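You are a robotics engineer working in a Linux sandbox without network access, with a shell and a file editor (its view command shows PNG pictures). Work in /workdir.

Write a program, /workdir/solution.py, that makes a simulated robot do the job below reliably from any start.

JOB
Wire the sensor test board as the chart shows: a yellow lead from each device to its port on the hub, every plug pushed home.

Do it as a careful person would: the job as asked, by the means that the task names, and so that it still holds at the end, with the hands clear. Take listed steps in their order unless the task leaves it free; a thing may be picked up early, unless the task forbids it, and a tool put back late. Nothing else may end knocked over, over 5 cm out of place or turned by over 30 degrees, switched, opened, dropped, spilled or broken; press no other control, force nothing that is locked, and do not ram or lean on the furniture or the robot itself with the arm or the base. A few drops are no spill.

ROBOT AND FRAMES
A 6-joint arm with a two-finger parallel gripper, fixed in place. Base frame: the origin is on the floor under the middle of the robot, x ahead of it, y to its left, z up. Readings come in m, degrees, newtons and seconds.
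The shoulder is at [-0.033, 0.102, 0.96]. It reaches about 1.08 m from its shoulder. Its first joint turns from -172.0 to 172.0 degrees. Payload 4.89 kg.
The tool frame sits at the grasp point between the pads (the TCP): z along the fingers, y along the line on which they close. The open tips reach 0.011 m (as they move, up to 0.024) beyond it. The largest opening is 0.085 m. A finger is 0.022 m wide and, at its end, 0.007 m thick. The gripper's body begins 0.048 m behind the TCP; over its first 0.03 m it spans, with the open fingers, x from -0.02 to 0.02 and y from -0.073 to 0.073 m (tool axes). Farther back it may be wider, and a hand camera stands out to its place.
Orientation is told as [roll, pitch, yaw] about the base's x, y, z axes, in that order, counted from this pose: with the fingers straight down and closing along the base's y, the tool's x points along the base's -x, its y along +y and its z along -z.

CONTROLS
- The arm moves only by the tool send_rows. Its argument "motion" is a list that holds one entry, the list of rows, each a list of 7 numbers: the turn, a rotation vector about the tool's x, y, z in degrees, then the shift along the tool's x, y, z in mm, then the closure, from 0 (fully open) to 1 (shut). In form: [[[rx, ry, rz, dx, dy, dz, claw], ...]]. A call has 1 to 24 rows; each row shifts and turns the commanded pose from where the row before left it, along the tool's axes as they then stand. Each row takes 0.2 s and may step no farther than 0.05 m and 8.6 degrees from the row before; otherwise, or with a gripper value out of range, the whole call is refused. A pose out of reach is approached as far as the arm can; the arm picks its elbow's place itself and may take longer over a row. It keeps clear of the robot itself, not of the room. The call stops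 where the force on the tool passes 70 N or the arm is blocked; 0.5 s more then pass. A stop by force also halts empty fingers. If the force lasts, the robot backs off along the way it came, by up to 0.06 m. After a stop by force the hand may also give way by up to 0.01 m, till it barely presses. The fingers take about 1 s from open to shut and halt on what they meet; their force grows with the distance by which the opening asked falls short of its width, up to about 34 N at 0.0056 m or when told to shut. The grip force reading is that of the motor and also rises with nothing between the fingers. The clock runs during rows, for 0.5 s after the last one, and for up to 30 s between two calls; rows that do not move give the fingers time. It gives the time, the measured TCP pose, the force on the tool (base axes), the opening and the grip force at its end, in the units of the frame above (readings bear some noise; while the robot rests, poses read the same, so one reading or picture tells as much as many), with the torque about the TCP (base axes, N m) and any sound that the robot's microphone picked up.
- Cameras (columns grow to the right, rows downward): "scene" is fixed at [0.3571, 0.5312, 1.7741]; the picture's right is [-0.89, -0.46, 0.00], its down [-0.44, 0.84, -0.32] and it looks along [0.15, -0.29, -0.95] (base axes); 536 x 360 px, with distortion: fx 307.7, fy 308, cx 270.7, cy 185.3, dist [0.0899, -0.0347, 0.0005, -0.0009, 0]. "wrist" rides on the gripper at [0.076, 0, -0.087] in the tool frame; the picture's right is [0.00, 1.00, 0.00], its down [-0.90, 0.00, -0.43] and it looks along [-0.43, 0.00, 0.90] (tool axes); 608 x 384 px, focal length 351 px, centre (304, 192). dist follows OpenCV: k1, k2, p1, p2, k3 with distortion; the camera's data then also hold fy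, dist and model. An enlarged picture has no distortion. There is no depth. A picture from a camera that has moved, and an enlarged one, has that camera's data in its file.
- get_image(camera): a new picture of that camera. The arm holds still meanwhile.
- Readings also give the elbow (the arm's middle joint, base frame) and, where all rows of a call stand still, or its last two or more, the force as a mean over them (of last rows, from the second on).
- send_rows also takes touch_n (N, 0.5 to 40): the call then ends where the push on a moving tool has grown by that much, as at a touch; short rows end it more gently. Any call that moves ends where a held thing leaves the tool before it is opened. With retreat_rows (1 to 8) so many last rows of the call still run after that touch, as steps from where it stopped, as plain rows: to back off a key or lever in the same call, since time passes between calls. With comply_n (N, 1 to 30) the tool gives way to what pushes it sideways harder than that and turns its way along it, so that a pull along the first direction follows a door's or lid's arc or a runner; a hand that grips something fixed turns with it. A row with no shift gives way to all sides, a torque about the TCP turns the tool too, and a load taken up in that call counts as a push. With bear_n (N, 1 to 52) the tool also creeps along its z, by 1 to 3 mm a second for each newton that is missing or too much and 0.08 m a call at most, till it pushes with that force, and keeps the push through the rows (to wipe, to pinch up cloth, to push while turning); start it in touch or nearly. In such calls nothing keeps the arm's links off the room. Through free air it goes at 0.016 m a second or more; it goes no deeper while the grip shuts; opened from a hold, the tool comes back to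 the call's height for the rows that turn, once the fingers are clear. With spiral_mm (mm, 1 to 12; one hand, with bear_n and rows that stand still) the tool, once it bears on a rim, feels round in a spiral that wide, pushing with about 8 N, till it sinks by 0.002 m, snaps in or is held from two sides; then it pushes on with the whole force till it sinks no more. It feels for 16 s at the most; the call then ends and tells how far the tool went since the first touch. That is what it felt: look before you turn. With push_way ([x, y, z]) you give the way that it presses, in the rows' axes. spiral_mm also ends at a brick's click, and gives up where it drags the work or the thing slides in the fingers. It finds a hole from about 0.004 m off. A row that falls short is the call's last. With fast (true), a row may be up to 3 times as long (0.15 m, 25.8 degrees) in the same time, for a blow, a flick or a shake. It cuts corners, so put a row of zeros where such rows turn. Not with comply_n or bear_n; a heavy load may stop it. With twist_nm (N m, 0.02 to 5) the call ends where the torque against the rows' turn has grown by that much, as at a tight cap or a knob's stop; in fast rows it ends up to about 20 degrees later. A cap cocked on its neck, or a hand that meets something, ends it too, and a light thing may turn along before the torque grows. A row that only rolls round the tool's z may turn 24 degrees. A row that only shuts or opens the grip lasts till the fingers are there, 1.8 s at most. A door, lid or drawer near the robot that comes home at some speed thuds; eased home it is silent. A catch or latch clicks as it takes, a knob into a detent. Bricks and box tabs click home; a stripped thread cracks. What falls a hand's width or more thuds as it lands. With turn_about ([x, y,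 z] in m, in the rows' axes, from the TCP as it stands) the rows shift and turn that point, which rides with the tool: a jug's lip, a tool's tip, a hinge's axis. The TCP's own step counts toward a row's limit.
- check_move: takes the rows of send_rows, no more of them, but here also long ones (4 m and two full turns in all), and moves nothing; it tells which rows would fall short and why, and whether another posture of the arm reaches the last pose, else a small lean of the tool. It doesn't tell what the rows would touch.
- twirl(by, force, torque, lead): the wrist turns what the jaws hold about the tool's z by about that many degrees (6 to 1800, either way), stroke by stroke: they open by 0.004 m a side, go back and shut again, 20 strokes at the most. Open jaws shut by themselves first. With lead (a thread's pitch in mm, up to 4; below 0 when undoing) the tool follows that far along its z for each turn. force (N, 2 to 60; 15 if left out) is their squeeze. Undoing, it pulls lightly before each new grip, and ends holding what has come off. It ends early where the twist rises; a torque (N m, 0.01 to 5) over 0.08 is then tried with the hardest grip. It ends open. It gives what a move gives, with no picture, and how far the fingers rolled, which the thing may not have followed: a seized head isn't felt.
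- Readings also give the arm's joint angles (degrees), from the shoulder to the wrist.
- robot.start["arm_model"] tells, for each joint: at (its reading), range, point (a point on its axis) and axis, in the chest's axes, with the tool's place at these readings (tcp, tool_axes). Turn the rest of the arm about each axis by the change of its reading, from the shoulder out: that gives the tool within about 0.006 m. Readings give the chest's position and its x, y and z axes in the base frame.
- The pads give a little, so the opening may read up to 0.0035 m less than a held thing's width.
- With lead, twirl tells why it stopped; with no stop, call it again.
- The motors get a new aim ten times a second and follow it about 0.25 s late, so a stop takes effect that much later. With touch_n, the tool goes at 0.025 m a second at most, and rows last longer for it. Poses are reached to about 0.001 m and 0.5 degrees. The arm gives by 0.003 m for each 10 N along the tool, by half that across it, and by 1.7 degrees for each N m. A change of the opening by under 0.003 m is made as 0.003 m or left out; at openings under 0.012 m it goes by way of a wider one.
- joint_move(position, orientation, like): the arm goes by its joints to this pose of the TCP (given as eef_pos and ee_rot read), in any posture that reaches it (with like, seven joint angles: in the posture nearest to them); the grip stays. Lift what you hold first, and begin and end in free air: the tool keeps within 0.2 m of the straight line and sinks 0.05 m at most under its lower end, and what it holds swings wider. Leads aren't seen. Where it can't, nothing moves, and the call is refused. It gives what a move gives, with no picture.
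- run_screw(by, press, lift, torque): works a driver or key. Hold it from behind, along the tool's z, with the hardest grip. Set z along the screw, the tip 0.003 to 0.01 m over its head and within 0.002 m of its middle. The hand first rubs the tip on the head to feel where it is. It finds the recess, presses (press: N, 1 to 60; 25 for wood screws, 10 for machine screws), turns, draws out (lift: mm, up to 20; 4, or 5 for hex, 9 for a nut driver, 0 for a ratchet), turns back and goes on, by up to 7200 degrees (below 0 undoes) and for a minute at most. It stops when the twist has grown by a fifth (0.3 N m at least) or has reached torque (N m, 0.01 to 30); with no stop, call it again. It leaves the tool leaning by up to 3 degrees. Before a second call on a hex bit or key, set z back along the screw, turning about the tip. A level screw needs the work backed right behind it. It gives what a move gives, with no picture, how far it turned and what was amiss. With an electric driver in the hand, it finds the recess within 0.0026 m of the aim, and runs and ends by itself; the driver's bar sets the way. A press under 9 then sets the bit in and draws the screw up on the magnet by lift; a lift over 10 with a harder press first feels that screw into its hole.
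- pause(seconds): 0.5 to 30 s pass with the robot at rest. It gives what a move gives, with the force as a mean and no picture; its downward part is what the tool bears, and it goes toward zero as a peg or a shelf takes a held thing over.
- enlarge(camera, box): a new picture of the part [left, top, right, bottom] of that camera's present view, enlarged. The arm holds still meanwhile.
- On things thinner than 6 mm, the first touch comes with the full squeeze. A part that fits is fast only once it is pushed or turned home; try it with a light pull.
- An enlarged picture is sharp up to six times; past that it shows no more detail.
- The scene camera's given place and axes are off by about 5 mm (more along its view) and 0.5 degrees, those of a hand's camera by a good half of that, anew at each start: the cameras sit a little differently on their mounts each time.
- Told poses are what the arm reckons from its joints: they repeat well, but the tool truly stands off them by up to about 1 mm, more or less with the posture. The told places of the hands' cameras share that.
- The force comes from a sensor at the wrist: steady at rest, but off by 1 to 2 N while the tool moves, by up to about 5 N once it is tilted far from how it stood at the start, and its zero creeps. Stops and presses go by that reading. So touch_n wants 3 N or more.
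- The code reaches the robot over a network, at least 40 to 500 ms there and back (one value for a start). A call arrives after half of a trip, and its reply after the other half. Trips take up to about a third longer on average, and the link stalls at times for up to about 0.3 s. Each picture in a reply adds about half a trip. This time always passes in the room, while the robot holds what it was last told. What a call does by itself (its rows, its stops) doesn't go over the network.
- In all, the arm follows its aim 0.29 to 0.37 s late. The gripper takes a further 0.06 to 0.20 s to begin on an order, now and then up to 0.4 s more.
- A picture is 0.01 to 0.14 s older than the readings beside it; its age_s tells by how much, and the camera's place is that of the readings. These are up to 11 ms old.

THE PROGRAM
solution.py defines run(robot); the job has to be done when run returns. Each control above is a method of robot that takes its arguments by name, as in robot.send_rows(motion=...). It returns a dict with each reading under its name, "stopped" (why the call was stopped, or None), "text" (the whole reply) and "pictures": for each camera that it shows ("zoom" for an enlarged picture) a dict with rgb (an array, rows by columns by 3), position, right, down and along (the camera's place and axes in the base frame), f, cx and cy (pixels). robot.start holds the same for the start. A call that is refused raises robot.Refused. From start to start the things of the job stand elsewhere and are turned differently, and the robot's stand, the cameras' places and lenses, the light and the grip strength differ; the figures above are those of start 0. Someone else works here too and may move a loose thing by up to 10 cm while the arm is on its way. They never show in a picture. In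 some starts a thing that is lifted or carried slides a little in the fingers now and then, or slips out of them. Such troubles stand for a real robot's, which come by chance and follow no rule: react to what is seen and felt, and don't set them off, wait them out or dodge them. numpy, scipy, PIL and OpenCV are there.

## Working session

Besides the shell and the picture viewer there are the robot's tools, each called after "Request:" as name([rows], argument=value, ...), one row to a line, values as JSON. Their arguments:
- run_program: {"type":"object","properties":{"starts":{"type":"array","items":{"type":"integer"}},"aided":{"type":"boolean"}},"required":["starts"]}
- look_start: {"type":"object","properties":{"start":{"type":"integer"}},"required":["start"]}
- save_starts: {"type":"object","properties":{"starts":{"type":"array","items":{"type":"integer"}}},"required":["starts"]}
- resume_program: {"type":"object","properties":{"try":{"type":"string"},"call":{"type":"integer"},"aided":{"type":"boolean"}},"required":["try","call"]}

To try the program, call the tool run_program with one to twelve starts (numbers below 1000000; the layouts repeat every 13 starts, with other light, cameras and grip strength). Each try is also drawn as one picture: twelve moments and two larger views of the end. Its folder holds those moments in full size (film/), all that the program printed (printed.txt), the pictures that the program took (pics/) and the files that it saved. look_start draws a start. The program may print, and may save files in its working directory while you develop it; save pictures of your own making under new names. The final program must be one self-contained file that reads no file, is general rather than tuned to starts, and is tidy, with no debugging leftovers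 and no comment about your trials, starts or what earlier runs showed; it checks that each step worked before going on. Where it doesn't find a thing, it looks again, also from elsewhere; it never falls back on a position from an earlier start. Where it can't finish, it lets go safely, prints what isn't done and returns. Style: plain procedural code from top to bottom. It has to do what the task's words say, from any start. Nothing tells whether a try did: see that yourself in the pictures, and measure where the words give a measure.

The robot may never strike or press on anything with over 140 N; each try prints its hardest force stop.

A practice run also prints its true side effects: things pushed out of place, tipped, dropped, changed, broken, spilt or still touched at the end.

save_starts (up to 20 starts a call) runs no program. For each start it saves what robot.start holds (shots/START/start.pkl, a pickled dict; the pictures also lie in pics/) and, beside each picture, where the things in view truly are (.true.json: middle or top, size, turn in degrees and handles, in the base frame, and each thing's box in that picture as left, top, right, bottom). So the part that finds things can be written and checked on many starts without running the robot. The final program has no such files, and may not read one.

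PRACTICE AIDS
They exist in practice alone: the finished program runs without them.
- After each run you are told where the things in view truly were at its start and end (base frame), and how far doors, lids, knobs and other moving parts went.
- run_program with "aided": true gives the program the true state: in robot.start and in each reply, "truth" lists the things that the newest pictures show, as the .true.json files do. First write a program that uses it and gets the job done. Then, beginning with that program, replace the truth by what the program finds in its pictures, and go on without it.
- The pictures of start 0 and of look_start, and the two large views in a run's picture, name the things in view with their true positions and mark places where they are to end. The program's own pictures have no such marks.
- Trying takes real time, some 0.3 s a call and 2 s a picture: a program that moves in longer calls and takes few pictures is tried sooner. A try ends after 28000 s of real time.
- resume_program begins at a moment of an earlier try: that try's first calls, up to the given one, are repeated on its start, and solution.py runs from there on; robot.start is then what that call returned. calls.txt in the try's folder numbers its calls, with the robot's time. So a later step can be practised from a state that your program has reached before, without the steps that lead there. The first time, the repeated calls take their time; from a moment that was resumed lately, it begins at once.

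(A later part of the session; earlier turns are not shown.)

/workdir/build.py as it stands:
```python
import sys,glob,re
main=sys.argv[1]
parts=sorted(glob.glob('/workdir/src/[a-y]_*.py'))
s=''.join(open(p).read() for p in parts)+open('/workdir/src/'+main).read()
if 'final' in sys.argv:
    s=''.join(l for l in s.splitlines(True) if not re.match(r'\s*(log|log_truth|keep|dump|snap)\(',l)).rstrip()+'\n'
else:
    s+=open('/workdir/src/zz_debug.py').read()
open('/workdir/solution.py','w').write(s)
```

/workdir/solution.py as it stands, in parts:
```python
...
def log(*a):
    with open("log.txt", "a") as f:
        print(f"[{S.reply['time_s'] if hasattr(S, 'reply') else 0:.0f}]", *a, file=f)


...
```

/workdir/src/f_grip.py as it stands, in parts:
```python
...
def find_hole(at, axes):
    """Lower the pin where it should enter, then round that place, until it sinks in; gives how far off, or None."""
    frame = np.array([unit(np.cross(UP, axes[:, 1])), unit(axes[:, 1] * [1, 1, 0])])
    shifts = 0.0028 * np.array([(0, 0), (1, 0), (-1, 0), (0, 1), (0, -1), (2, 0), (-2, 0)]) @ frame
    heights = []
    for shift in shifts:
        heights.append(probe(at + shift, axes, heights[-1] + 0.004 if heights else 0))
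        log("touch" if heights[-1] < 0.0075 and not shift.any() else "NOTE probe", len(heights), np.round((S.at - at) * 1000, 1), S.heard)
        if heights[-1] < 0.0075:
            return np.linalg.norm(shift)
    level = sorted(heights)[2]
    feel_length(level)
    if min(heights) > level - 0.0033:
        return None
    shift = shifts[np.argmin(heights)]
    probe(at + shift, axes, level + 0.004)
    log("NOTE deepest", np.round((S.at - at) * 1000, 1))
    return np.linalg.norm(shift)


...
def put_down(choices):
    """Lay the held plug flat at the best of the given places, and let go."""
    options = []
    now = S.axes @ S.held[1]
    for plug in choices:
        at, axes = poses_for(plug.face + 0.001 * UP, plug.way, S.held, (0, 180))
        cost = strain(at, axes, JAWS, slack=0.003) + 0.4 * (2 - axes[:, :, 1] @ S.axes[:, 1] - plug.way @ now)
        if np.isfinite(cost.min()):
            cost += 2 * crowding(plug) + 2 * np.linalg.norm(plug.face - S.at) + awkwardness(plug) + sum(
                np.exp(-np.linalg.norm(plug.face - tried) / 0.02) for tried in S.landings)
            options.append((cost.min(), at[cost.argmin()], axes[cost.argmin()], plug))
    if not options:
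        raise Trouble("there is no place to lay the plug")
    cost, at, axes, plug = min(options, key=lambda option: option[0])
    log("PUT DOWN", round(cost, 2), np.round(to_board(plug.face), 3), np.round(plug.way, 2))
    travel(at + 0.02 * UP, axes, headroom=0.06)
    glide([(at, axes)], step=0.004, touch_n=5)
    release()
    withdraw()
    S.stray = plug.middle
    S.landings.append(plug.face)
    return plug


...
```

```bash
cd /workdir && cat src/b_plan.py src/c_see.py
```

```text
# ---------------------------------------------------------------- keeping clear

def dot(a, b):
    return np.sum(a * b, axis=-1)


def arm_at(at, axes):
    """For tool poses: balls along the wrist and forearm, the wrist's roll, and whether the arm gets there."""
    base = S.chest + [0.06, 0, 0]
    z = axes[..., 2]
    wrist = at - 0.242 * z - base
    radius = np.maximum(np.hypot(wrist[..., 0], wrist[..., 1]), 0.135)
    swing = np.arctan2(wrist[..., 1], wrist[..., 0]) - np.arcsin(0.134 / radius)
    ahead = np.stack([np.cos(swing), np.sin(swing), 0 * swing], -1)
    left = np.cross(UP, ahead)
    link = unit(np.cross(z, left))
    knuckle = wrist - 0.1 * link
    reach = np.hypot(dot(knuckle, ahead), knuckle[..., 2])
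    bend = np.arccos(np.clip((reach ** 2 - 0.425 ** 2 - 0.392 ** 2) / (2 * 0.425 * 0.392), -1, 1))
    lean = np.arctan2(dot(knuckle, ahead), knuckle[..., 2]) - np.arctan2(0.392 * np.sin(bend), 0.425 + 0.392 * np.cos(bend))
    elbow = 0.425 * (np.sin(lean)[..., None] * ahead + np.cos(lean)[..., None] * UP)
    end = knuckle - 0.127 * left
    roll = np.degrees(np.arctan2(dot(np.cross(axes[..., 0], link), z), -dot(link, axes[..., 0])))
    fits = (reach < 0.806) & (reach > 0.22) & (radius > 0.24) & (np.abs(dot(z, left)) < 0.95) & (np.abs(roll) < 168)
    balls = [wrist - 0.015 * z, (wrist + knuckle) / 2, knuckle - 0.015 * link, (knuckle + end) / 2, end - 0.015 * left]
    balls += [end + (elbow - end) * t for t in (0.15, 0.3, 0.45, 0.6)]
    return np.stack(balls, -2) + base, roll, fits


def hand_balls(width):
    """The hand as balls (x, y, z, radius) in the tool frame; the finger tips come first."""
    half = width / 2
    balls = [(x, side * (half + y), FINGER_TIP - 0.002, 0.002)
             for x in (-0.009, 0, 0.009) for y in (0.002, 0.005) for side in (-1, 1)]
    balls += [(x, side * (half + y), z, r) for side in (-1, 1) for x in (-0.006, 0.006)
              for y, z, r in ((0.005, 0.011, 0.006), (0.007, 0.0, 0.008), (0.008, -0.012, 0.009))]
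    balls += [(0, side * y, z, r) for side in (-1, 1)
              for y, z, r in ((half + 0.012, -0.025, 0.016), (0.038, -0.042, 0.02), (0.052, -0.06, 0.021), (0.02, -0.06, 0.024))]
    balls += [(0, 0, z, 0.045) for z in (-0.1, -0.135, -0.17, -0.205)]
    balls += [(-0.046, y, z, 0.016) for y in (-0.01, 0.01) for z in (-0.085, -0.11)]
    return np.array(balls + [(0.079, 0, -0.094, 0.024), (0.052, 0, -0.105, 0.012)])


def box_distance(points, centre, half):
    over = np.abs(points - centre) - half
    return np.linalg.norm(np.maximum(over, 0), axis=-1) + np.minimum(over.max(-1), 0)


def rod_distance(points, one, other):
    along = np.clip(dot(points - one, other - one) / dot(other - one, other - one), 0, 1)
    return np.linalg.norm(points - one - along[..., None] * (other - one), axis=-1)


def room_at(points, plugs=()):
    """Distance of points from the table, the board, the chart and the plugs."""
    if S.origin is None:
        return points[..., 2] - S.table - 0.1
    local = to_board(points)
    low = -SOCKET_HEIGHT
    gaps = [local[..., 2] - low, box_distance(local, (0, 0, low), (0.14, 0.19, PLATE_HEIGHT)),
            box_distance(local, (0, 0, low), (0.046, 0.097, -low)),
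            box_distance(local, (0.135, 0, low), (0.003, 0.172, 0.052))]
    gaps += [box_distance(local, (x, y - 0.009, low), (0.016, 0.025, -low)) for x, y in DEVICES.values()]
    gaps += [rod_distance(points, socket_at(name), socket_at(name) + (TAIL + 0.005) * UP) - RADIUS for name in S.seated]
    gaps += [rod_distance(points, p.face - RADIUS * p.way, p.face - (BODY - 0.003) * p.way) - RADIUS for p in plugs]
    if S.chart:
        corner, yaw = S.chart
        up, right = chart_axes(yaw)
        frame = np.array([up, right, np.cross(up, right)]).T
        half = np.array([CHART_SIZE[1], CHART_SIZE[0], 0.2]) / 2
        gaps.append(box_distance((points - corner) @ frame, half, half) - 0.015)
    return np.min(gaps, axis=0)


def body_points(at, axes, width):
    """Middles and radii of all balls of the hand and the arm, and whether the arm gets there."""
    hand = hand_balls(width)
    arm, _, fits = arm_at(at, axes)
    points = np.concatenate([at[..., None, :] + hand[:, :3] @ np.swapaxes(axes, -1, -2), arm], -2)
    return points, np.concatenate([hand[:, 3], np.full(arm.shape[-2], 0.058)]), fits


def strain(at, axes, width, plugs=(), slack=0.0):
    """How tight tool poses are: small in the open, infinite where something would be hit or out of reach."""
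    points, radii, fits = body_points(at, axes, width)
    gaps = room_at(points, plugs) - radii
    cost = np.exp(-np.maximum(gaps[..., 24:].min(-1), 0) / 0.012)
    return np.where(fits & (gaps[..., :12].min(-1) > -slack) & (gaps[..., 12:].min(-1) > 0), cost, np.inf)


def angles_of(axes, at):
    """Yaw, pitch and roll of a pose, the yaw counted the way that the wrist can go."""
    roll, pitch, yaw = Rotation.from_matrix(axes * [-1, 1, -1]).as_euler("xyz", degrees=True)
    wrist = at - 0.242 * axes[:, 2] - S.chest
    middle = np.degrees(np.arctan2(wrist[1], wrist[0])) - 12 - arm_at(at, axes)[1]
    return np.array([middle + (yaw - middle + 180) % 360 - 180, pitch, roll])


def route(goal, headroom):
    """Poses from here to a goal: up, across with all parts at headroom over the table, and down."""
    (at, axes), (goal_at, goal_axes) = S.aim, goal
    first, last = angles_of(axes, at), angles_of(goal_axes, goal_at)
    count = int(max(np.abs(last - first).max() / 7.0, np.linalg.norm(goal_at - at) / 0.04)) + 2
    share = np.linspace(0, 1, count)[:, None]
    turns = np.array([attitude(*angles) for angles in first + share * (last - first)])
    places = at + share * (goal_at - at)
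    width = 0.085 * (1 - S.claw)
    for _ in range(12):
        points, radii, fits = body_points(places, turns, width)
        lack = np.maximum(S.table + headroom - (points[..., 2] - radii).min(-1), 0)
        tight = (room_at(points) - radii).min(-1) < 0.012
        lack = np.maximum(lack, 0.03 * ndimage.maximum_filter1d(tight, 3))
        far = np.linalg.norm(points[:, -7] - S.chest - [0.06, 0, 0], axis=1) > 0.8
        if lack.max() < 1e-4 and not far.any():
            break
        places = places + lack[:, None] * UP - 0.015 * far[:, None] * unit((points[:, -7] - S.chest) * [1, 1, 0])
    log("route unfit", fits.astype(int)) if not fits.all() else None
    return [(at + min(places[0, 2] - at[2], 0.06) * UP, axes), *zip(places, turns), goal]


def travel(at, axes, headroom=0.15):
    """Go to a pose through free air."""
    for _ in range(3):
        arrived = glide(route((at, axes), headroom), step=0.03 if S.held else 0.045)
        if S.held and not holding():
            raise Trouble("the plug slipped out of the fingers")
        if arrived:
            return
        if "out of reach" in S.halt:
            glide([(S.at + 0.04 * unit((S.chest - S.at) * [1, 1, 0]), S.axes)])
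        elif "left the tool" not in S.halt:
            break
    raise Trouble("the arm was stopped on its way")


def vantage(target, yaw, pitch, distance, row=130, shifts=(0.0,)):
    """Free poses to look from, as near to the asked ones as the arm and the room allow."""
    changes = sorted(product((0, 20, -20, 40, -40, 65, -65, 90, -90, 135, -135), (0, 12, -12, 25), (1, 0.85, 1.2)),
                     key=lambda c: abs(c[0]) + 2.5 * abs(c[1]) + 150 * abs(c[2] - 1))
    for turn, tilt, scale in changes:
        at, axes = viewpoint(target, yaw + turn, pitch + tilt, distance * scale, row)
        places = at + np.array(shifts)[:, None] * axes[:, 1]
        if strain(places, np.array([axes] * len(places)), 0.085 * (1 - S.claw)).max() < 0.1:
            return [(place, axes) for place in places]
    raise Trouble("there is no free place to look from")


# ---------------------------------------------------------------- pictures

def mounted(view, mount):
    """Place and axes of the camera of a picture, with the mount's error taken out."""
    return view.told_at + view.told_axes @ mount[:3], view.told_axes @ Rotation.from_rotvec(mount[3:]).as_matrix()


def make_view(picture):
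    axes = np.array([picture["right"], picture["down"], picture["along"]], float).T
    view = SimpleNamespace(rgb=np.asarray(picture["rgb"], np.float32), f=float(picture["f"]),
                           centre=np.array([picture["cx"], picture["cy"]], float),
                           told_at=np.array(picture["position"], float),
                           told_axes=Rotation.from_matrix(axes).as_matrix())
    view.at, view.axes = mounted(view, S.mount)
    view.tool_axes = view.told_axes @ LENS_AXES.T
    view.tool_at = view.told_at - view.tool_axes @ LENS
    view.yellow = yellow_of(view.rgb)
    view.black = black_of(view.rgb, view.yellow)
    return view


def look(target=None, span=None):
    """A picture from the hand; with a target, enlarged to show about span metres around it."""
    box = [0, 0, *PICTURE]
    if target is not None:
        at, axes = lens_pose(S.at, S.axes)
        q = (target - at) @ axes
        size = np.array(PICTURE) * np.clip(S.focal * span / q[2] / PICTURE[0], 1 / 6, 1)
        corner = np.clip(S.focal * q[:2] / q[2] + (PICTURE - size) / 2, 0, PICTURE - size)
        box = [int(round(v)) for v in (*corner, *(corner + size))]
    view = make_view(S.robot.enlarge(camera="wrist", box=box)["pictures"]["zoom"])
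    S.aim = (view.tool_at, view.tool_axes)
    return view


def lens_pose(at, axes):
    own = axes @ LENS_AXES
    return at + axes @ LENS + own @ S.mount[:3], own


def viewpoint(target, yaw, pitch, distance, row=130):
    """The tool pose from which the target shows in the middle column at the given row."""
    axes = attitude(yaw, pitch)
    sight = lens_pose(np.zeros(3), axes)[1] @ unit([0, row - PICTURE[1] / 2, S.focal])
    return target - distance * sight - axes @ LENS, axes


def project(view, points):
    q = (points - view.at) @ view.axes
    return view.centre + view.f * q[..., :2] / np.maximum(q[..., 2:], 1e-3)


def sight_line(view, pixels):
    q = (np.asarray(pixels, float) - view.centre) / view.f
    return unit(np.concatenate([q, np.ones_like(q[..., :1])], -1) @ view.axes.T)


def sample(image, pixels, outside=np.nan):
    """Values of a picture at pixel positions of any shape."""
    flat = np.asarray(pixels, np.float32).reshape(-1, 2) - 0.5
    grid = np.resize(flat, (-(-len(flat) // 1024), 1024, 2))
    values = cv2.remap(image, grid, None, cv2.INTER_LINEAR, borderMode=cv2.BORDER_CONSTANT,
                       borderValue=(outside,) * 4)
    return values.reshape(-1, *image.shape[2:])[:len(flat)].reshape(*np.shape(pixels)[:-1], *image.shape[2:])


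def plane_grid(centre, along, across, half, step):
    """Points of a plane: rows go along, columns go across."""
    a, b = (np.arange(-round(h / step), round(h / step) + 1) * step for h in half)
    return centre + a[:, None, None] * along + b[None, :, None] * across


def flatten(view, image, grid):
    values = sample(image, project(view, grid))
    missing = np.isnan(values)
    return np.where(missing, 0 if missing.all() else np.nanmean(values), values).astype(np.float32)


def best_match(image, pattern):
    """Likeness and place (row, column) of the pattern's middle in the image."""
    rows, cols = np.indices(image.shape)
    never_flat = (image + 4.0 * ((rows + cols) % 2)).astype(np.float32)
    scores = cv2.matchTemplate(never_flat, pattern.astype(np.float32), cv2.TM_CCOEFF_NORMED)
    row, col = np.unravel_index(scores.argmax(), scores.shape)
    return float(scores[row, col]), (row + pattern.shape[0] // 2, col + pattern.shape[1] // 2)


# ---------------------------------------------------------------- the board and the chart

def ring_pattern(distance, soft):
    return np.clip((0.0083 - distance) / soft + 0.5, 0, 1) * np.clip((distance - 0.0032) / soft + 0.5, 0, 1)


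def hub_pattern(step):
    """The hub's top: a light ring and a digit for each port."""
    grid = plane_grid(np.zeros(3), np.eye(3)[0], np.eye(3)[1], (0.039, 0.087), step)
    pattern = np.zeros(grid.shape[:2])
    for port in PORTS.values():
        pattern += ring_pattern(np.linalg.norm(grid[..., :2] - port, axis=-1), step)
        pattern += 0.6 * np.all(np.abs(grid[..., :2] - port - [-0.008, 0.017]) < [0.009, 0.005], axis=-1)
    return pattern


def match_hub(view, near, half, step, heights, yaws):
    """The best place, height and turn of the hub in a picture, with its likeness."""
    grey = cv2.GaussianBlur(view.rgb.mean(2), (0, 0), 0.7)
    pattern = cv2.GaussianBlur(hub_pattern(step), (0, 0), 0.6)
    best = (0.0, near, 0.0)
    for height in heights:
        centre = view.at + (near - view.at) * (height - view.at[2]) / (near[2] - view.at[2])
        for yaw in yaws:
            grid = plane_grid(centre, spin(yaw)[:, 0], spin(yaw)[:, 1], half, step)
            score, place = best_match(flatten(view, grey, grid), pattern)
            if score > best[0]:
                best = (score, grid[place], yaw)
    return best


def find_rings(view):
    """Pixels of the hub's ports in a picture."""
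    grey = view.rgb.mean(2)
    step = 0.0002
    patch = plane_grid(np.zeros(3), np.eye(3)[0], np.eye(3)[1], (0.011, 0.011), step)
    pattern = ring_pattern(np.linalg.norm(patch, axis=-1), 0.0008)
    found = {}
    for port in PORTS:
        grid = plane_grid(socket_at(port), np.eye(3)[0], np.eye(3)[1], (0.021, 0.021), step)
        score, place = best_match(flatten(view, grey, grid), pattern)
        if score > 0.7:
            found[port] = project(view, grid[place])
    return found


def fit_board(sightings):
    """Fit the board's pose and the camera's mount to the ports as seen from several sides."""
    def misses(x):
        out = [x[4:7] / 0.003, x[7:10] / 0.006, x[10:] / 0.0004]
        for k, (view, found) in enumerate(sightings):
            at, axes = mounted(view, x[4:10])
            points = np.array([(*PORTS[p], 0) for p in found]) @ spin(x[3]).T + x[:3]
            q = (points - at - x[10 + 3 * k:13 + 3 * k]) @ axes
            seen = (np.array(list(found.values())) - view.centre) / view.f
            out.append((q[:, :2] - seen * q[:, 2:]).ravel() / 0.00015)
        return np.concatenate(out)

    first = np.concatenate([S.origin, [S.yaw], S.mount, np.zeros(3 * len(sightings))])
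    x = least_squares(misses, first, loss="soft_l1", f_scale=2.0, x_scale=0.001).x
    S.origin, S.yaw, S.mount = x[:3], x[3], x[4:10]
    S.table = S.origin[2] - SOCKET_HEIGHT


def spot_board(near):
    """Look down on a place; if the hub shows there, take its pose from that picture."""
    travel(*vantage(near, np.degrees(np.arctan2(near[1], near[0])) / 2, 5, 0.6)[0])
    view = look()
    score, place, yaw = match_hub(view, near, (0.36, 0.5), 0.004, near[2] + np.arange(-0.06, 0.07, 0.03),
                                  np.radians(np.arange(-180, 180, 5)))
    if score < 0.55:
        return None
    close = look(place, 0.36)
    score, S.origin, S.yaw = match_hub(close, place, (0.075, 0.125), 0.0015,
                                       place[2] + np.arange(-0.09, 0.1, 0.015),
                                       yaw + np.radians(np.arange(-6, 7, 2)))
    found = find_rings(close)
    return (close, found) if len(found) >= 6 else None


def survey_board():
    """Find the board, then measure it and the camera's mount from several sides."""
    scene = S.robot.start["pictures"]["scene"]
    level = S.chest[2] - 0.18
    at, along = np.array(scene["position"]), np.array(scene["along"])
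    aimed = at + along * (level - at[2]) / along[2]
    places = [aimed] + [[0.6 * np.cos(a), 0.6 * np.sin(a), level] for a in np.radians([20, -20, 55, -55])]
    for place in places:
        sighting = spot_board(np.array(place))
        if sighting:
            break
    else:
        raise Trouble("the board was not found")
    sightings = [sighting]
    fit_board(sightings)
    for yaw, pitch in ((0, 22), (80, 5), (70, -25), (0, -20), (-70, -25), (-80, 5)):
        travel(*vantage(S.origin, np.degrees(S.yaw) + yaw, pitch, 0.33)[0])
        view = look(S.origin, 0.3)
        found = find_rings(view)
        if len(found) >= 5:
            sightings.append((view, found))
            fit_board(sightings)
    if len(sightings) < 4:
        raise Trouble("the hub could not be measured")
    rings = [socket_at(port) + 0.006 * spin(angle)[0] for port in PORTS for angle in range(6)]
    white = np.nanmedian([sample(view.rgb, project(view, np.array(rings))) for view, _ in sightings], axis=(0, 1))
    S.balance = white.mean() / white


def chart_axes(yaw):
    """The chart's upward and rightward directions."""
    return spin(yaw) @ [np.sin(CHART_LEAN), 0, np.cos(CHART_LEAN)], spin(yaw) @ [0, -1, 0]


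def match_drawing(view, near, half, step, yaws):
    """The best place and turn of the chart's hub drawing in a picture, with its likeness."""
    grey = cv2.GaussianBlur(view.rgb.mean(2), (0, 0), 0.7)
    grid = plane_grid(np.zeros(3), np.eye(3)[0], np.eye(3)[1], np.array(DRAWING_SIZE[::-1]) / 2 + 0.015, step)
    pattern = 1.0 * np.any(np.abs(grid[..., :2]) > np.array(DRAWING_SIZE[::-1]) / 2, axis=-1)
    for port in PORTS:
        pattern += 0.55 * (np.linalg.norm(grid[..., :2] - disc_at(port), axis=-1) < 0.0138)
    best = (0.0, near, 0.0)
    for depth in np.arange(-4, 5) * step * 8:
        for yaw in yaws:
            grid = plane_grid(near + depth * unit(near - view.at), *chart_axes(yaw), half, step)
            score, place = best_match(flatten(view, grey, grid), pattern)
            if score > best[0]:
                best = (score, grid[place], yaw)
    return best


def disc_at(port):
    return np.array(PORTS[port]) * [0.0187 / 0.022, -0.03 / 0.044]


def read_chart():
    """Find the chart and read each device's port from the colours in its hub drawing."""
    height = S.table + 0.003 + DRAWING_AT[1] * np.cos(CHART_LEAN)
    for side, pitch in ((0.03, -25), (0.2, -30), (-0.15, -30), (0.03, -15)):
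        near = on_board(0.31, side, height - S.origin[2])
        travel(*vantage(near, np.degrees(S.yaw), pitch, 0.5, 150)[0])
        score, place, yaw = match_drawing(look(), near, (0.2, 0.32), 0.003, S.yaw + np.radians(np.arange(-30, 31, 6)))
        if score < 0.6:
            continue
        view = look(place, 0.25)
        score, place, yaw = match_drawing(view, place, (0.07, 0.095), 0.001, yaw + np.radians(np.arange(-8, 9, 2)))
        up, right = chart_axes(yaw)

        def colour(spots):
            return np.nanmedian(sample(view.rgb, project(view, place + np.array(spots) @ [up, right])), axis=0)

        paper = colour([(a, b) for a in (-0.048, 0.048) for b in np.linspace(-0.06, 0.06, 9)])
        beside_digit = [(a, b) for a in (-0.003, 0, 0.003) for b in (-0.0102, -0.009, 0.009, 0.0102)]
        seen = np.array([colour(disc_at(port) + beside_digit) / paper for port in PORTS])
        cost = np.linalg.norm(seen[:, None] - np.array(list(COLOURS.values())), axis=2)
        ports, names = linear_sum_assignment(np.nan_to_num(cost, nan=9.0))
        log("chart", round(score, 2), np.round(place, 3), round(np.degrees(yaw)), np.round(cost[ports, names], 2))
        if score > 0.7 and cost[ports, names].max() < 0.4:
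            place = view.at + (place - view.at) * (height - view.at[2]) / (place[2] - view.at[2])
            S.chart = (place - DRAWING_AT[0] * right - DRAWING_AT[1] * up, yaw)
            return {list(COLOURS)[n]: list(PORTS)[p] for p, n in zip(ports, names) if list(COLOURS)[n]}
    raise Trouble("the chart could not be read")
```

```bash
cd /workdir && cat src/d_plug.py src/e_plan.py
```

```text
# ---------------------------------------------------------------- finding plugs

def yellow_of(rgb):
    """How yellow each pixel is, from 0 to 1."""
    red, green, blue = np.moveaxis(cv2.GaussianBlur(rgb, (0, 0), 0.7) * S.balance, -1, 0)
    strength = (np.minimum(red, 1.15 * green) - blue) / (np.maximum(red, green) + 20)
    hue = (green + 3) / (red + 3)
    return (np.clip((strength - 0.12) / 0.2, 0, 1) * np.clip((hue - 0.68) / 0.07, 0, 1)
            * np.clip((1.25 - hue) / 0.1, 0, 1)).astype(np.float32)


def black_of(rgb, yellow):
    """How black each pixel is against the yellow near it, from 0 to 1."""
    light = cv2.GaussianBlur(rgb, (0, 0), 0.5).max(2)
    nearby = cv2.GaussianBlur(light * yellow, (0, 0), 10) / (cv2.GaussianBlur(yellow, (0, 0), 10) + 1e-3)
    return np.clip((0.62 - light / (nearby + 1)) / 0.16, 0, 1).astype(np.float32)


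def draw_plug(eye, rays, face, way, soft):
    """What rays from an eye meet of a plug: shares of its yellow, of its black band and of the air beside it."""
    def edge(distance):
        return 1 / (1 + np.exp(np.clip(-2.5 * distance / soft, -30, 30)))

    def chord(radius):
        half = np.sqrt(np.maximum(radius ** 2 - miss ** 2, 0)) * slant / across
        return depth + half, depth - np.abs(half), depth + np.abs(half)

    def solid(radius, start, stop):
        _, near, far = chord(radius)
        return edge(radius - miss) * edge((far - start) * across) * edge((stop - near) * across)

    off = eye - face
    slant = way @ rays.T
    across = np.sqrt(np.maximum(1 - slant ** 2, 1e-3))
    height = dot(off, way)[..., None]
    reach = (height * slant - off @ rays.T) / across ** 2
    miss = np.sqrt(np.maximum(dot(off, off)[..., None] - height ** 2 - (reach * across) ** 2, 1e-12))
    depth = -height - reach * slant
    entry = chord(RADIUS)[0]
    body = solid(RADIUS, 0, BODY)
    sleeve = solid(np.interp(depth, [BODY, TAIL], [0.0051, 0.0032]), BODY - 0.002, TAIL)
    band = edge(RADIUS - miss) * edge((entry - BAND[0]) * across) * edge((BAND[1] - entry) * across)
    pin = solid(0.0025, -PIN, 0) * (slant < 0)
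    beside = solid(RADIUS + 0.005, 0.003, BODY - 0.003) * (1 - solid(RADIUS + 0.002, -0.01, TAIL + 0.01))
    return np.maximum(body - band, sleeve) * (1 - pin), band, beside


def patch_of(view, middle, step):
    """Rays round a point's image and the yellow and black that they see; None if the picture does not show it."""
    sight = unit(middle - view.at)
    side = unit(np.cross(sight, view.axes[:, 1]))
    grid = plane_grid(middle, side, np.cross(sight, side), (0.027, 0.027), step).reshape(-1, 3)
    grid = grid[np.linalg.norm(grid - middle, axis=1) < 0.027]
    seen = sample(view.yellow, project(view, grid))
    known = np.isfinite(seen)
    if known.mean() < 0.85 or sight @ view.axes[:, 2] < 0:
        return None
    return view.at, unit(grid[known] - view.at), seen[known], sample(view.black, project(view, grid[known]), 0)


def likeness(patches, face, way, soft):
    """How well plugs agree with the patches: about 1 for a true one."""
    scores = []
    for eye, rays, seen, black in patches:
        yellow, band, beside = (part ** 3 for part in draw_plug(eye, rays, face, way, soft))
        shares = [(part @ colour + 0.3) / (part.sum(-1) + 1)
                  for part, colour in ((yellow, seen), (band, seen), (band, 1 - black), (beside, seen))]
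        scores.append(2 * shares[0] - 1 - 0.3 * shares[1] - 0.3 * shares[2] - 0.25 * shares[3])
    return np.mean(scores, axis=0)


def direction(heading, dip):
    return np.stack([np.cos(dip) * np.cos(heading), np.cos(dip) * np.sin(heading), -np.sin(dip) + 0 * heading], -1)


def fit_plug(views, face, way):
    """Refine a plug's pose; with one view only it is taken to lie flat at the given height."""
    patches = [p for p in (patch_of(view, face - 0.017 * way, 0.0007) for view in views) if p]
    if not patches:
        return None
    flat = len(patches) == 1
    side = unit(np.cross(UP, way) + 1e-9)
    moves = np.array([way, side] if flat else [way, side, np.cross(way, side)])

    def pose(x):
        new_way = unit(way + x[len(moves):] @ moves[1:] / 0.015)
        return face + x[:len(moves)] @ moves + 0.017 * (new_way - way), new_way

    def misses(x, soft):
        return np.concatenate([draw_plug(eye, rays, *pose(x), soft)[0] - seen for eye, rays, seen, _ in patches] + [x * 50])

    x = np.zeros(2 * len(moves) - 1)
    for soft in (0.0015, 0.0006):
        x = least_squares(lambda mm: misses(mm / 1000, soft), x * 1000 + 0.01, diff_step=None, max_nfev=15, xtol=1e-3).x / 1000
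    face, way = pose(x)
    if abs(way[2]) < 0.09 and abs((face - 0.017 * way)[2] - S.table - RADIUS) < 0.0015:
        way = unit(way * [1, 1, 0])
        face = np.array([*face[:2], S.table + RADIUS])
    return SimpleNamespace(face=face, way=way, middle=face - 0.017 * way, views=len(patches),
                           score=float(likeness(patches, face, way, 0.0006)))


def thick_spots(view):
    """Rays to the places of a picture where the yellow is thicker than a cord."""
    scale = view.f * max(-view.axes[2, 2], 0.5) / max(view.at[2] - S.table - 0.02, 0.08)
    thick = cv2.GaussianBlur(view.yellow, (0, 0), 0.004 * scale)
    peaks = (thick > 0.6) & (thick == cv2.dilate(thick, np.ones((int(0.012 * scale) | 1,) * 2, np.uint8)))
    labels, count = ndimage.label(peaks)
    pixels = np.reshape(ndimage.center_of_mass(peaks, labels, range(1, count + 1)), (-1, 2))
    return sight_line(view, pixels[:, ::-1] + 0.5)


def distinct(plugs):
    """The plugs without their doubles, best first."""
    plugs = sorted(plugs, key=lambda p: -p.score)
    return [p for k, p in enumerate(plugs) if all(np.linalg.norm(p.middle - q.middle) > 0.011 for q in plugs[:k])]


def best_plug(views, middle, ways, asides):
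    """The plug that fits best about a point, out of the given ways and shifts to the side; None if none does."""
    patches = [p for p in (patch_of(view, middle, 0.0016) for view in views) if p]
    if len(patches) < min(len(views), 2):
        return None
    faces = np.concatenate([middle + ahead * ways + aside * np.cross(UP, ways)
                            for ahead in (0.016, 0.019, 0.022) for aside in asides])
    ways = np.resize(ways, faces.shape)
    scores = likeness(patches, faces, ways, 0.0012)
    plug = fit_plug(views, faces[scores.argmax()], ways[scores.argmax()]) if scores.max() > 0.25 else None
    return plug if plug and plug.score > 0.55 else None


def find_plugs(views):
    """The plugs that the views show, best first. One view finds only those that lie flat."""
    spots = [thick_spots(view) for view in views]
    headings = [np.linspace(0, 2 * np.pi, int(24 * np.cos(dip)) + 1, endpoint=False) for dip in DIPS]
    any_way = np.concatenate([direction(heading, dip) for heading, dip in zip(headings, DIPS)])
    plugs = []
    for (one, rays), (other, other_rays) in combinations(zip(views, spots), 2):
        for a, b in product(rays, other_rays):
            (s, t), *_ = np.linalg.lstsq(np.array([a, -b]).T, other.at - one.at, rcond=None)
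            p, q = one.at + s * a, other.at + t * b
            if np.linalg.norm(p - q) < 0.006 and -0.005 < p[2] - S.table < 0.16 and all(
                    np.linalg.norm(plug.middle - p) > 0.006 for plug in plugs):
                plugs += filter(None, [best_plug(views, (p + q) / 2, any_way, [0])])
    flat = direction(np.radians(np.arange(0, 360, 15)), 0)
    for ray in spots[0]:
        place = views[0].at + ray * (S.table + RADIUS - views[0].at[2]) / ray[2]
        place += np.all(np.abs(to_board(place)[:2]) < (0.14, 0.19)) * PLATE_HEIGHT * ray / ray[2]
        # Plugs that touch make one spot between them, so the places round it are tried too.
        for shift in [0 * UP, *0.008 * flat[::4]]:
            if all(np.linalg.norm(plug.middle - place) > 0.008 or plug.score < 0.88 for plug in plugs):
                plugs += filter(None, [best_plug(views, place + shift, flat, [-0.002, 0.002])])
    return distinct(plugs)


# ---------------------------------------------------------------- looking for plugs

def heading_yaw(way):
    """The hand's yaw that puts the camera on the given side."""
    return np.degrees(np.arctan2(-way[1], -way[0]))


def loose(plugs):
    return [p for p in plugs if all(np.linalg.norm(p.middle - socket_at(name) - 0.017 * UP) > 0.013 for name in S.seated)]


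def inspect(place, yaw, span, distance=0.27):
    """The loose plugs round a place, from two views."""
    poses = vantage(place, yaw + (0, 35, -35)[S.attempt % 3], 18, distance, 125, (-0.22 * distance, 0.22 * distance))
    views = []
    for pose in sorted(poses, key=lambda pose: np.linalg.norm(pose[0] - S.at)):
        travel(*pose, headroom=0.14)
        views.append(look(place, span))
    plugs = loose(find_plugs(views))
    log('found', [(*np.round(to_board(p.face) * 100).astype(int).tolist(), round(np.degrees(np.arctan2(p.way[1], p.way[0]))), round(np.degrees(np.arcsin(-p.way[2]))), round(p.score, 2)) for p in plugs])
    return plugs


def scan_side(side):
    """Pictures of the table on one side of the board, and the plugs that lie flat there."""
    travel(*vantage(on_board(0.05, side * 0.26, -SOCKET_HEIGHT), side * 80, 15, 0.42, 125)[0])
    views = [look(on_board(x, side * 0.26, -SOCKET_HEIGHT), 0.44) for x in (-0.05, 0.17)]
    plugs = distinct([p for view in views for p in find_plugs([view]) if side * to_board(p.face)[1] > 0.135])
    log("side", side, [(*np.round(to_board(p.face)[:2] * 100).astype(int).tolist(), round(p.score, 2)) for p in plugs])
    return views, plugs


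def take_stock(side):
    """Note where the leads lie on one side of the board; gives their plugs."""
    S.sides[side], plugs = scan_side(side)
    for view in S.sides[side]:
        view.gap = cv2.distanceTransform(np.uint8(view.yellow < 0.5), cv2.DIST_L2, 3)
    S.resting += plugs
    return plugs


def alike(one, other, within):
    return np.linalg.norm(one.middle - other.middle) < within and one.way @ other.way > 0.9


def rested(plug):
    """Whether the plug still lies as it did before the present lead was moved."""
    return any(alike(plug, p, 0.008) for p in S.resting)


def in_open(plug):
    return np.abs(to_board(plug.middle)[:2]).max() > 0.135


def tethered(plug, views):
    """Whether the pictures show unbroken yellow from the plug to well over the board."""
    grid = plane_grid(on_board(0, 0, RADIUS - SOCKET_HEIGHT), *spin(S.yaw).T[:2], (0.3, 0.42), 0.0012)
    local = to_board(grid)
    at_plug = np.linalg.norm((grid - plug.middle)[..., :2], axis=-1) < 0.004
    over_board = np.all(np.abs(local[..., :2]) < (0.14, 0.16), axis=-1)
    yellow = np.max([sample(view.yellow, project(view, grid), 0) for view in views], axis=0) > 0.3
    labels = ndimage.label(ndimage.binary_dilation(yellow))[0]
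    return np.intersect1d(labels[at_plug], labels[over_board]).any()


def clutter(points):
    """How close points on the table are to the leads that were last seen there, from 0 to 1."""
    gaps = [sample(view.gap, project(view, points), 1e3) * np.linalg.norm(points - view.at, axis=-1) / view.f
            for views in S.sides.values() for view in views]
    return np.exp(-np.min(gaps, axis=0) / 0.015)


# ---------------------------------------------------------------- planning

def in_hand(slant):
    """Face and way, in the tool frame, of a plug that is gripped at a slant to the fingers."""
    s, c = np.sin(np.radians(slant)), np.cos(np.radians(slant))
    way, inward = np.array([s, 0, c]), np.sign(slant) * np.array([c, 0, -s])
    corners = np.array([[-FINGER_HALF, 0, FINGER_TIP], [FINGER_HALF, 0, FINGER_TIP]])
    return ((corners @ inward).min() + 0.0058) * inward + ((corners @ way).max() + 0.0035) * way, way


def upright():
    """Face and way, in the tool frame, of a plug that is gripped from behind."""
    return np.array([0, 0, FINGER_TIP + 0.0095]), np.array([0.0, 0.0, 1.0])


def poses_for(face, way, hold, rolls):
    """Tool poses, rolled about a plug's axis, that have the plug in the given hold."""
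    level = unit(np.cross(way, UP)) if abs(way[2]) < 0.9999 else np.array([0.0, 1.0, 0.0])
    rolls = np.radians(np.asarray(rolls))[:, None]
    closing = np.cos(rolls) * level + np.sin(rolls) * np.cross(way, level)
    outside = np.stack([np.broadcast_to(way, closing.shape), closing, np.cross(way, closing)], -1)
    axes = outside @ np.array([hold[1], [0, 1, 0], np.cross(hold[1], [0, 1, 0])])
    return face - axes @ hold[0], axes


def grips(plug, slant, others):
    """Tool poses that grip a plug at a slant, with their costs."""
    rolls = np.array([0, 5, -5, 10, -10, 15, -15, 25, -25, 45, -45, 70, -70, 90])
    at, axes = poses_for(plug.face, plug.way, in_hand(slant), np.concatenate([rolls, rolls + 180]))
    points, radii, _ = body_points(at, axes, JAWS)
    lift = np.clip(0.0006 - (room_at(points[:, :12]) - radii[:12]).min(-1), 0, 0.003)
    at = at + lift[:, None] * UP
    cost = strain(at, axes, JAWS, others, 0.001) + 0.5 * strain(at + 0.06 * UP, axes, JAWS)
    return at, axes, cost + 2 * axes[:, 2, 1] ** 2 + 250 * lift


def cord_side(hold, axes):
    """The level direction in which the cord leaves the hand while its plug points down."""
    return unit(axes[..., 0] * [1, 1, 0]) * (1 if hold[1][0] < -0.4 else -1)


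def insertions(hold, name, toward):
    """Tool poses that have a held plug home in a socket, with their costs. The cord should leave toward a place."""
    at, axes = poses_for(socket_at(name) + SEAT * UP, -UP, hold, range(0, 360, 10))
    cost = strain(at, axes, 0.022, slack=0.001) + 0.5 * strain(at + 0.1 * UP, axes, 0.022)
    away = cord_side(hold, axes)
    eyes = at + axes @ (LENS + 0.02 * LENS_AXES[:, 2])
    cost += sum(0.5 * np.exp(-np.linalg.norm(eyes - socket_at(n) - 0.06 * UP, axis=1) / 0.03) for n in S.seated)
    cost += 0.6 * (np.arccos(np.clip(away @ unit((toward - socket_at(name)) * [1, 1, 0]), -1, 1)) / (np.pi / 2)) ** 2
    return at, axes, cost


def plan_grip(plug, others, name=None, toward=None):
    """The cheapest grip of a plug, for a socket or else just to move it: its cost and the tool pose."""
    best = (np.inf, None)
    for slant in (25, 30, 35, 40, 45, -35, -45) if name else (45, 60, 75, 90, 105, -60, -75, -90):
        at, axes, cost = grips(plug, slant, others)
        if name and np.isfinite(cost.min()):
            cost += insertions(in_hand(slant), name, toward)[2].min() + abs(slant) / 25 + 0.5 * (slant < 0)
        elif not name:
            cost += axes[:, 2, 2] + 1
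        if cost.min() < best[0]:
            best = (cost.min(), (at[cost.argmin()], axes[cost.argmin()]))
    return best


def lying(face, way):
    """A plug as it would lie flat there."""
    on_plate = np.all(np.abs(to_board(face)[:2]) < (0.15, 0.2))
    face = np.array([*face[:2], S.table + RADIUS + on_plate * PLATE_HEIGHT])
    return SimpleNamespace(face=face, way=way, middle=face - 0.017 * way, views=0)


def crowding(plug):
    """How much is in the way of a plug that is to lie there."""
    line = plug.face + np.linspace(0.02, -0.07, 7)[:, None] * plug.way
    return clutter(line).mean() + np.exp(-(room_at(line + 0.03 * UP).min() - 0.01) / 0.008)


def awkwardness(plug):
    """How hard a plug that is left there will be to grip at a slant, though it may settle a little differently."""
    settled = [lying(plug.face - back * plug.way, spin(turn) @ plug.way)
               for back, turn in ((0, 0), (0.02, 0), (0, 0.35), (0, -0.35))]
    return np.mean([min(5, *(grips(p, slant, [])[2].min() + slant / 25 for slant in (35, 45))) for p in settled])


def landing(port, side):
    """Where to set down a lead's free plug while its other plug goes into the port."""
    def cost(plug):
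        x, y, _ = to_board(plug.face)
        return (2 * crowding(plug) + awkwardness(plug) + 40 * x ** 2 + 5 * (side * y < 0)
                + sum(2 * np.exp(-np.linalg.norm(plug.face - tried) / 0.05) for tried in S.landings))

    places = [lying(socket_at(port) + 0.25 * way, way) for way in direction(np.radians(np.arange(0, 360, 8)), 0)]
    spot = min((p for p in places if abs(to_board(p.face)[0] - 0.005) < 0.095), key=cost).face
    log("landing", np.round(to_board(spot), 3))
    S.landings.append(spot)
    return spot


def slide_in(plug, others):
    """For a plug with others close by: a grip from above, and a start in line with it from which the fingers push those aside."""
    at, axes, cost = grips(plug, 90, [])
    for ahead in (0.045, 0.06, -0.05, -0.07):
        start = ahead * unit(plug.way * [1, 1, 0])
        total = cost + strain(at + start, axes, JAWS, others, 0.001) + strain(at + start / 2, axes, JAWS, slack=0.001)
        if np.isfinite(total.min()):
            return (at[total.argmin()], axes[total.argmin()]), start
    return None, None
```

```bash
cd /workdir && cp -r src src_v5 && python3 - <<'E'
import re
p='src/f_grip.py'; s=open(p).read()
s=s.replace("if min(heights) > level - 0.0033:","if min(heights) > level - 0.0024:")
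s=s.replace("""    cost, at, axes, plug = min(options, key=lambda option: option[0])
    log("PUT DOWN", round(cost, 2), np.round""","""    _, at, axes, plug = min(options, key=lambda option: option[0])
    log("PUT DOWN", np.round""")
open(p,'w').write(s)
E
python3 build.py z_main.py final && python3 -m py_compile solution.py && cat > unused.py <<'E'
import ast,sys,builtins
src=open('solution.py').read(); t=ast.parse(src)
top={}
for n in t.body:
    if isinstance(n,(ast.FunctionDef,ast.ClassDef)): top[n.name]=n.lineno
    elif isinstance(n,ast.Assign):
        for x in ast.walk(n):
            if isinstance(x,ast.Name) and isinstance(x.ctx,ast.Store): top[x.id]=n.lineno
    elif isinstance(n,(ast.Import,ast.ImportFrom)):
        for a in n.names: top[(a.asname or a.name).split('.')[0]]=n.lineno
loads={x.id for x in ast.walk(t) if isinstance(x,ast.Name) and isinstance(x.ctx,ast.Load)}
print('unused top',[k for k in top if k not in loads])
for f in t.body:
    if isinstance(f,ast.FunctionDef):
        st={x.id for x in ast.walk(f) if isinstance(x,ast.Name) and isinstance(x.ctx,ast.Store)}
        args={a.arg for g in ast.walk(f) if isinstance(g,(ast.FunctionDef,ast.Lambda)) for a in g.args.args+([g.args.kwarg] if g.args.kwarg else [])}
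        inner={g.name for g in ast.walk(f) if isinstance(g,ast.FunctionDef)}
        exc={g.name for g in ast.walk(f) if isinstance(g,ast.ExceptHandler)}
        ld={x.id for x in ast.walk(f) if isinstance(x,ast.Name) and isinstance(x.ctx,ast.Load)}
        un=(st|args)-ld-{'_'}
        if un: print('unused',f.name,un)
        und=ld-st-args-inner-exc-set(top)-set(dir(builtins))
        if und: print('undefined',f.name,und)
        sh=(st|args)&set(top)
        if sh: print('shadows',f.name,sh)
sw={x.attr for x in ast.walk(t) if isinstance(x,ast.Attribute) and isinstance(x.value,ast.Name) and x.value.id=='S' and isinstance(x.ctx,ast.Store)}
sr={x.attr for x in ast.walk(t) if isinstance(x,ast.Attribute) and isinstance(x.value,ast.Name) and x.value.id=='S' and isinstance(x.ctx,ast.Load)}
print('S write only',sw-sr,'S read only',sr-sw)
print('long lines',[(i+1,len(l)) for i,l in enumerate(src.splitlines()) if len(l)>120])
E
python3 unused.py; wc -l solution.py; grep -n "#" solution.py | head -50; grep -n "print(" solution.py
```

```text
unused top ['run']
shadows glide {'n'}
unused route {'fits'}
shadows read_chart {'n'}
shadows tethered {'over_board'}
shadows insertions {'n'}
shadows measure_hold {'n'}
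S write only set() S read only set()
long lines [(147, 124), (165, 129), (613, 124), (617, 127), (687, 122), (849, 130), (914, 123), (1180, 121), (1215, 125), (1305, 125), (1362, 123), (1420, 127)]
1459 solution.py
14:# The board, in its own frame: x to the back, y to the left, origin amid the hub at socket level.
23:# The chart: its size, its lean, the hub drawing on it and the colours that stand for the devices.
32:# A plug, along its axis from the face that meets the socket.
39:# The hand.
55:# ---------------------------------------------------------------- geometry
84:# ---------------------------------------------------------------- moving
128:# ---------------------------------------------------------------- keeping clear
274:# ---------------------------------------------------------------- pictures
361:# ---------------------------------------------------------------- the board and the chart
524:# ---------------------------------------------------------------- finding plugs
672:        # Plugs that touch make one spot between them, so the places round it are tried too.
679:# ---------------------------------------------------------------- looking for plugs
749:# ---------------------------------------------------------------- planning
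859:# ---------------------------------------------------------------- gripping and plugging in
902:    # Seen from behind, a slide looks like a shift to the side, and the shift is the likelier one.
1247:# ---------------------------------------------------------------- the job
1387:            # Among other leads only an upright hand keeps clear, so the grip is changed in the device's socket.
1360:        print(f"The plug in socket {name} has come out")
1408:            print(f"{device}: {trouble}")
1454:        print("Stopped:", trouble)
1459:        print("Not done: the lead of", device)
```

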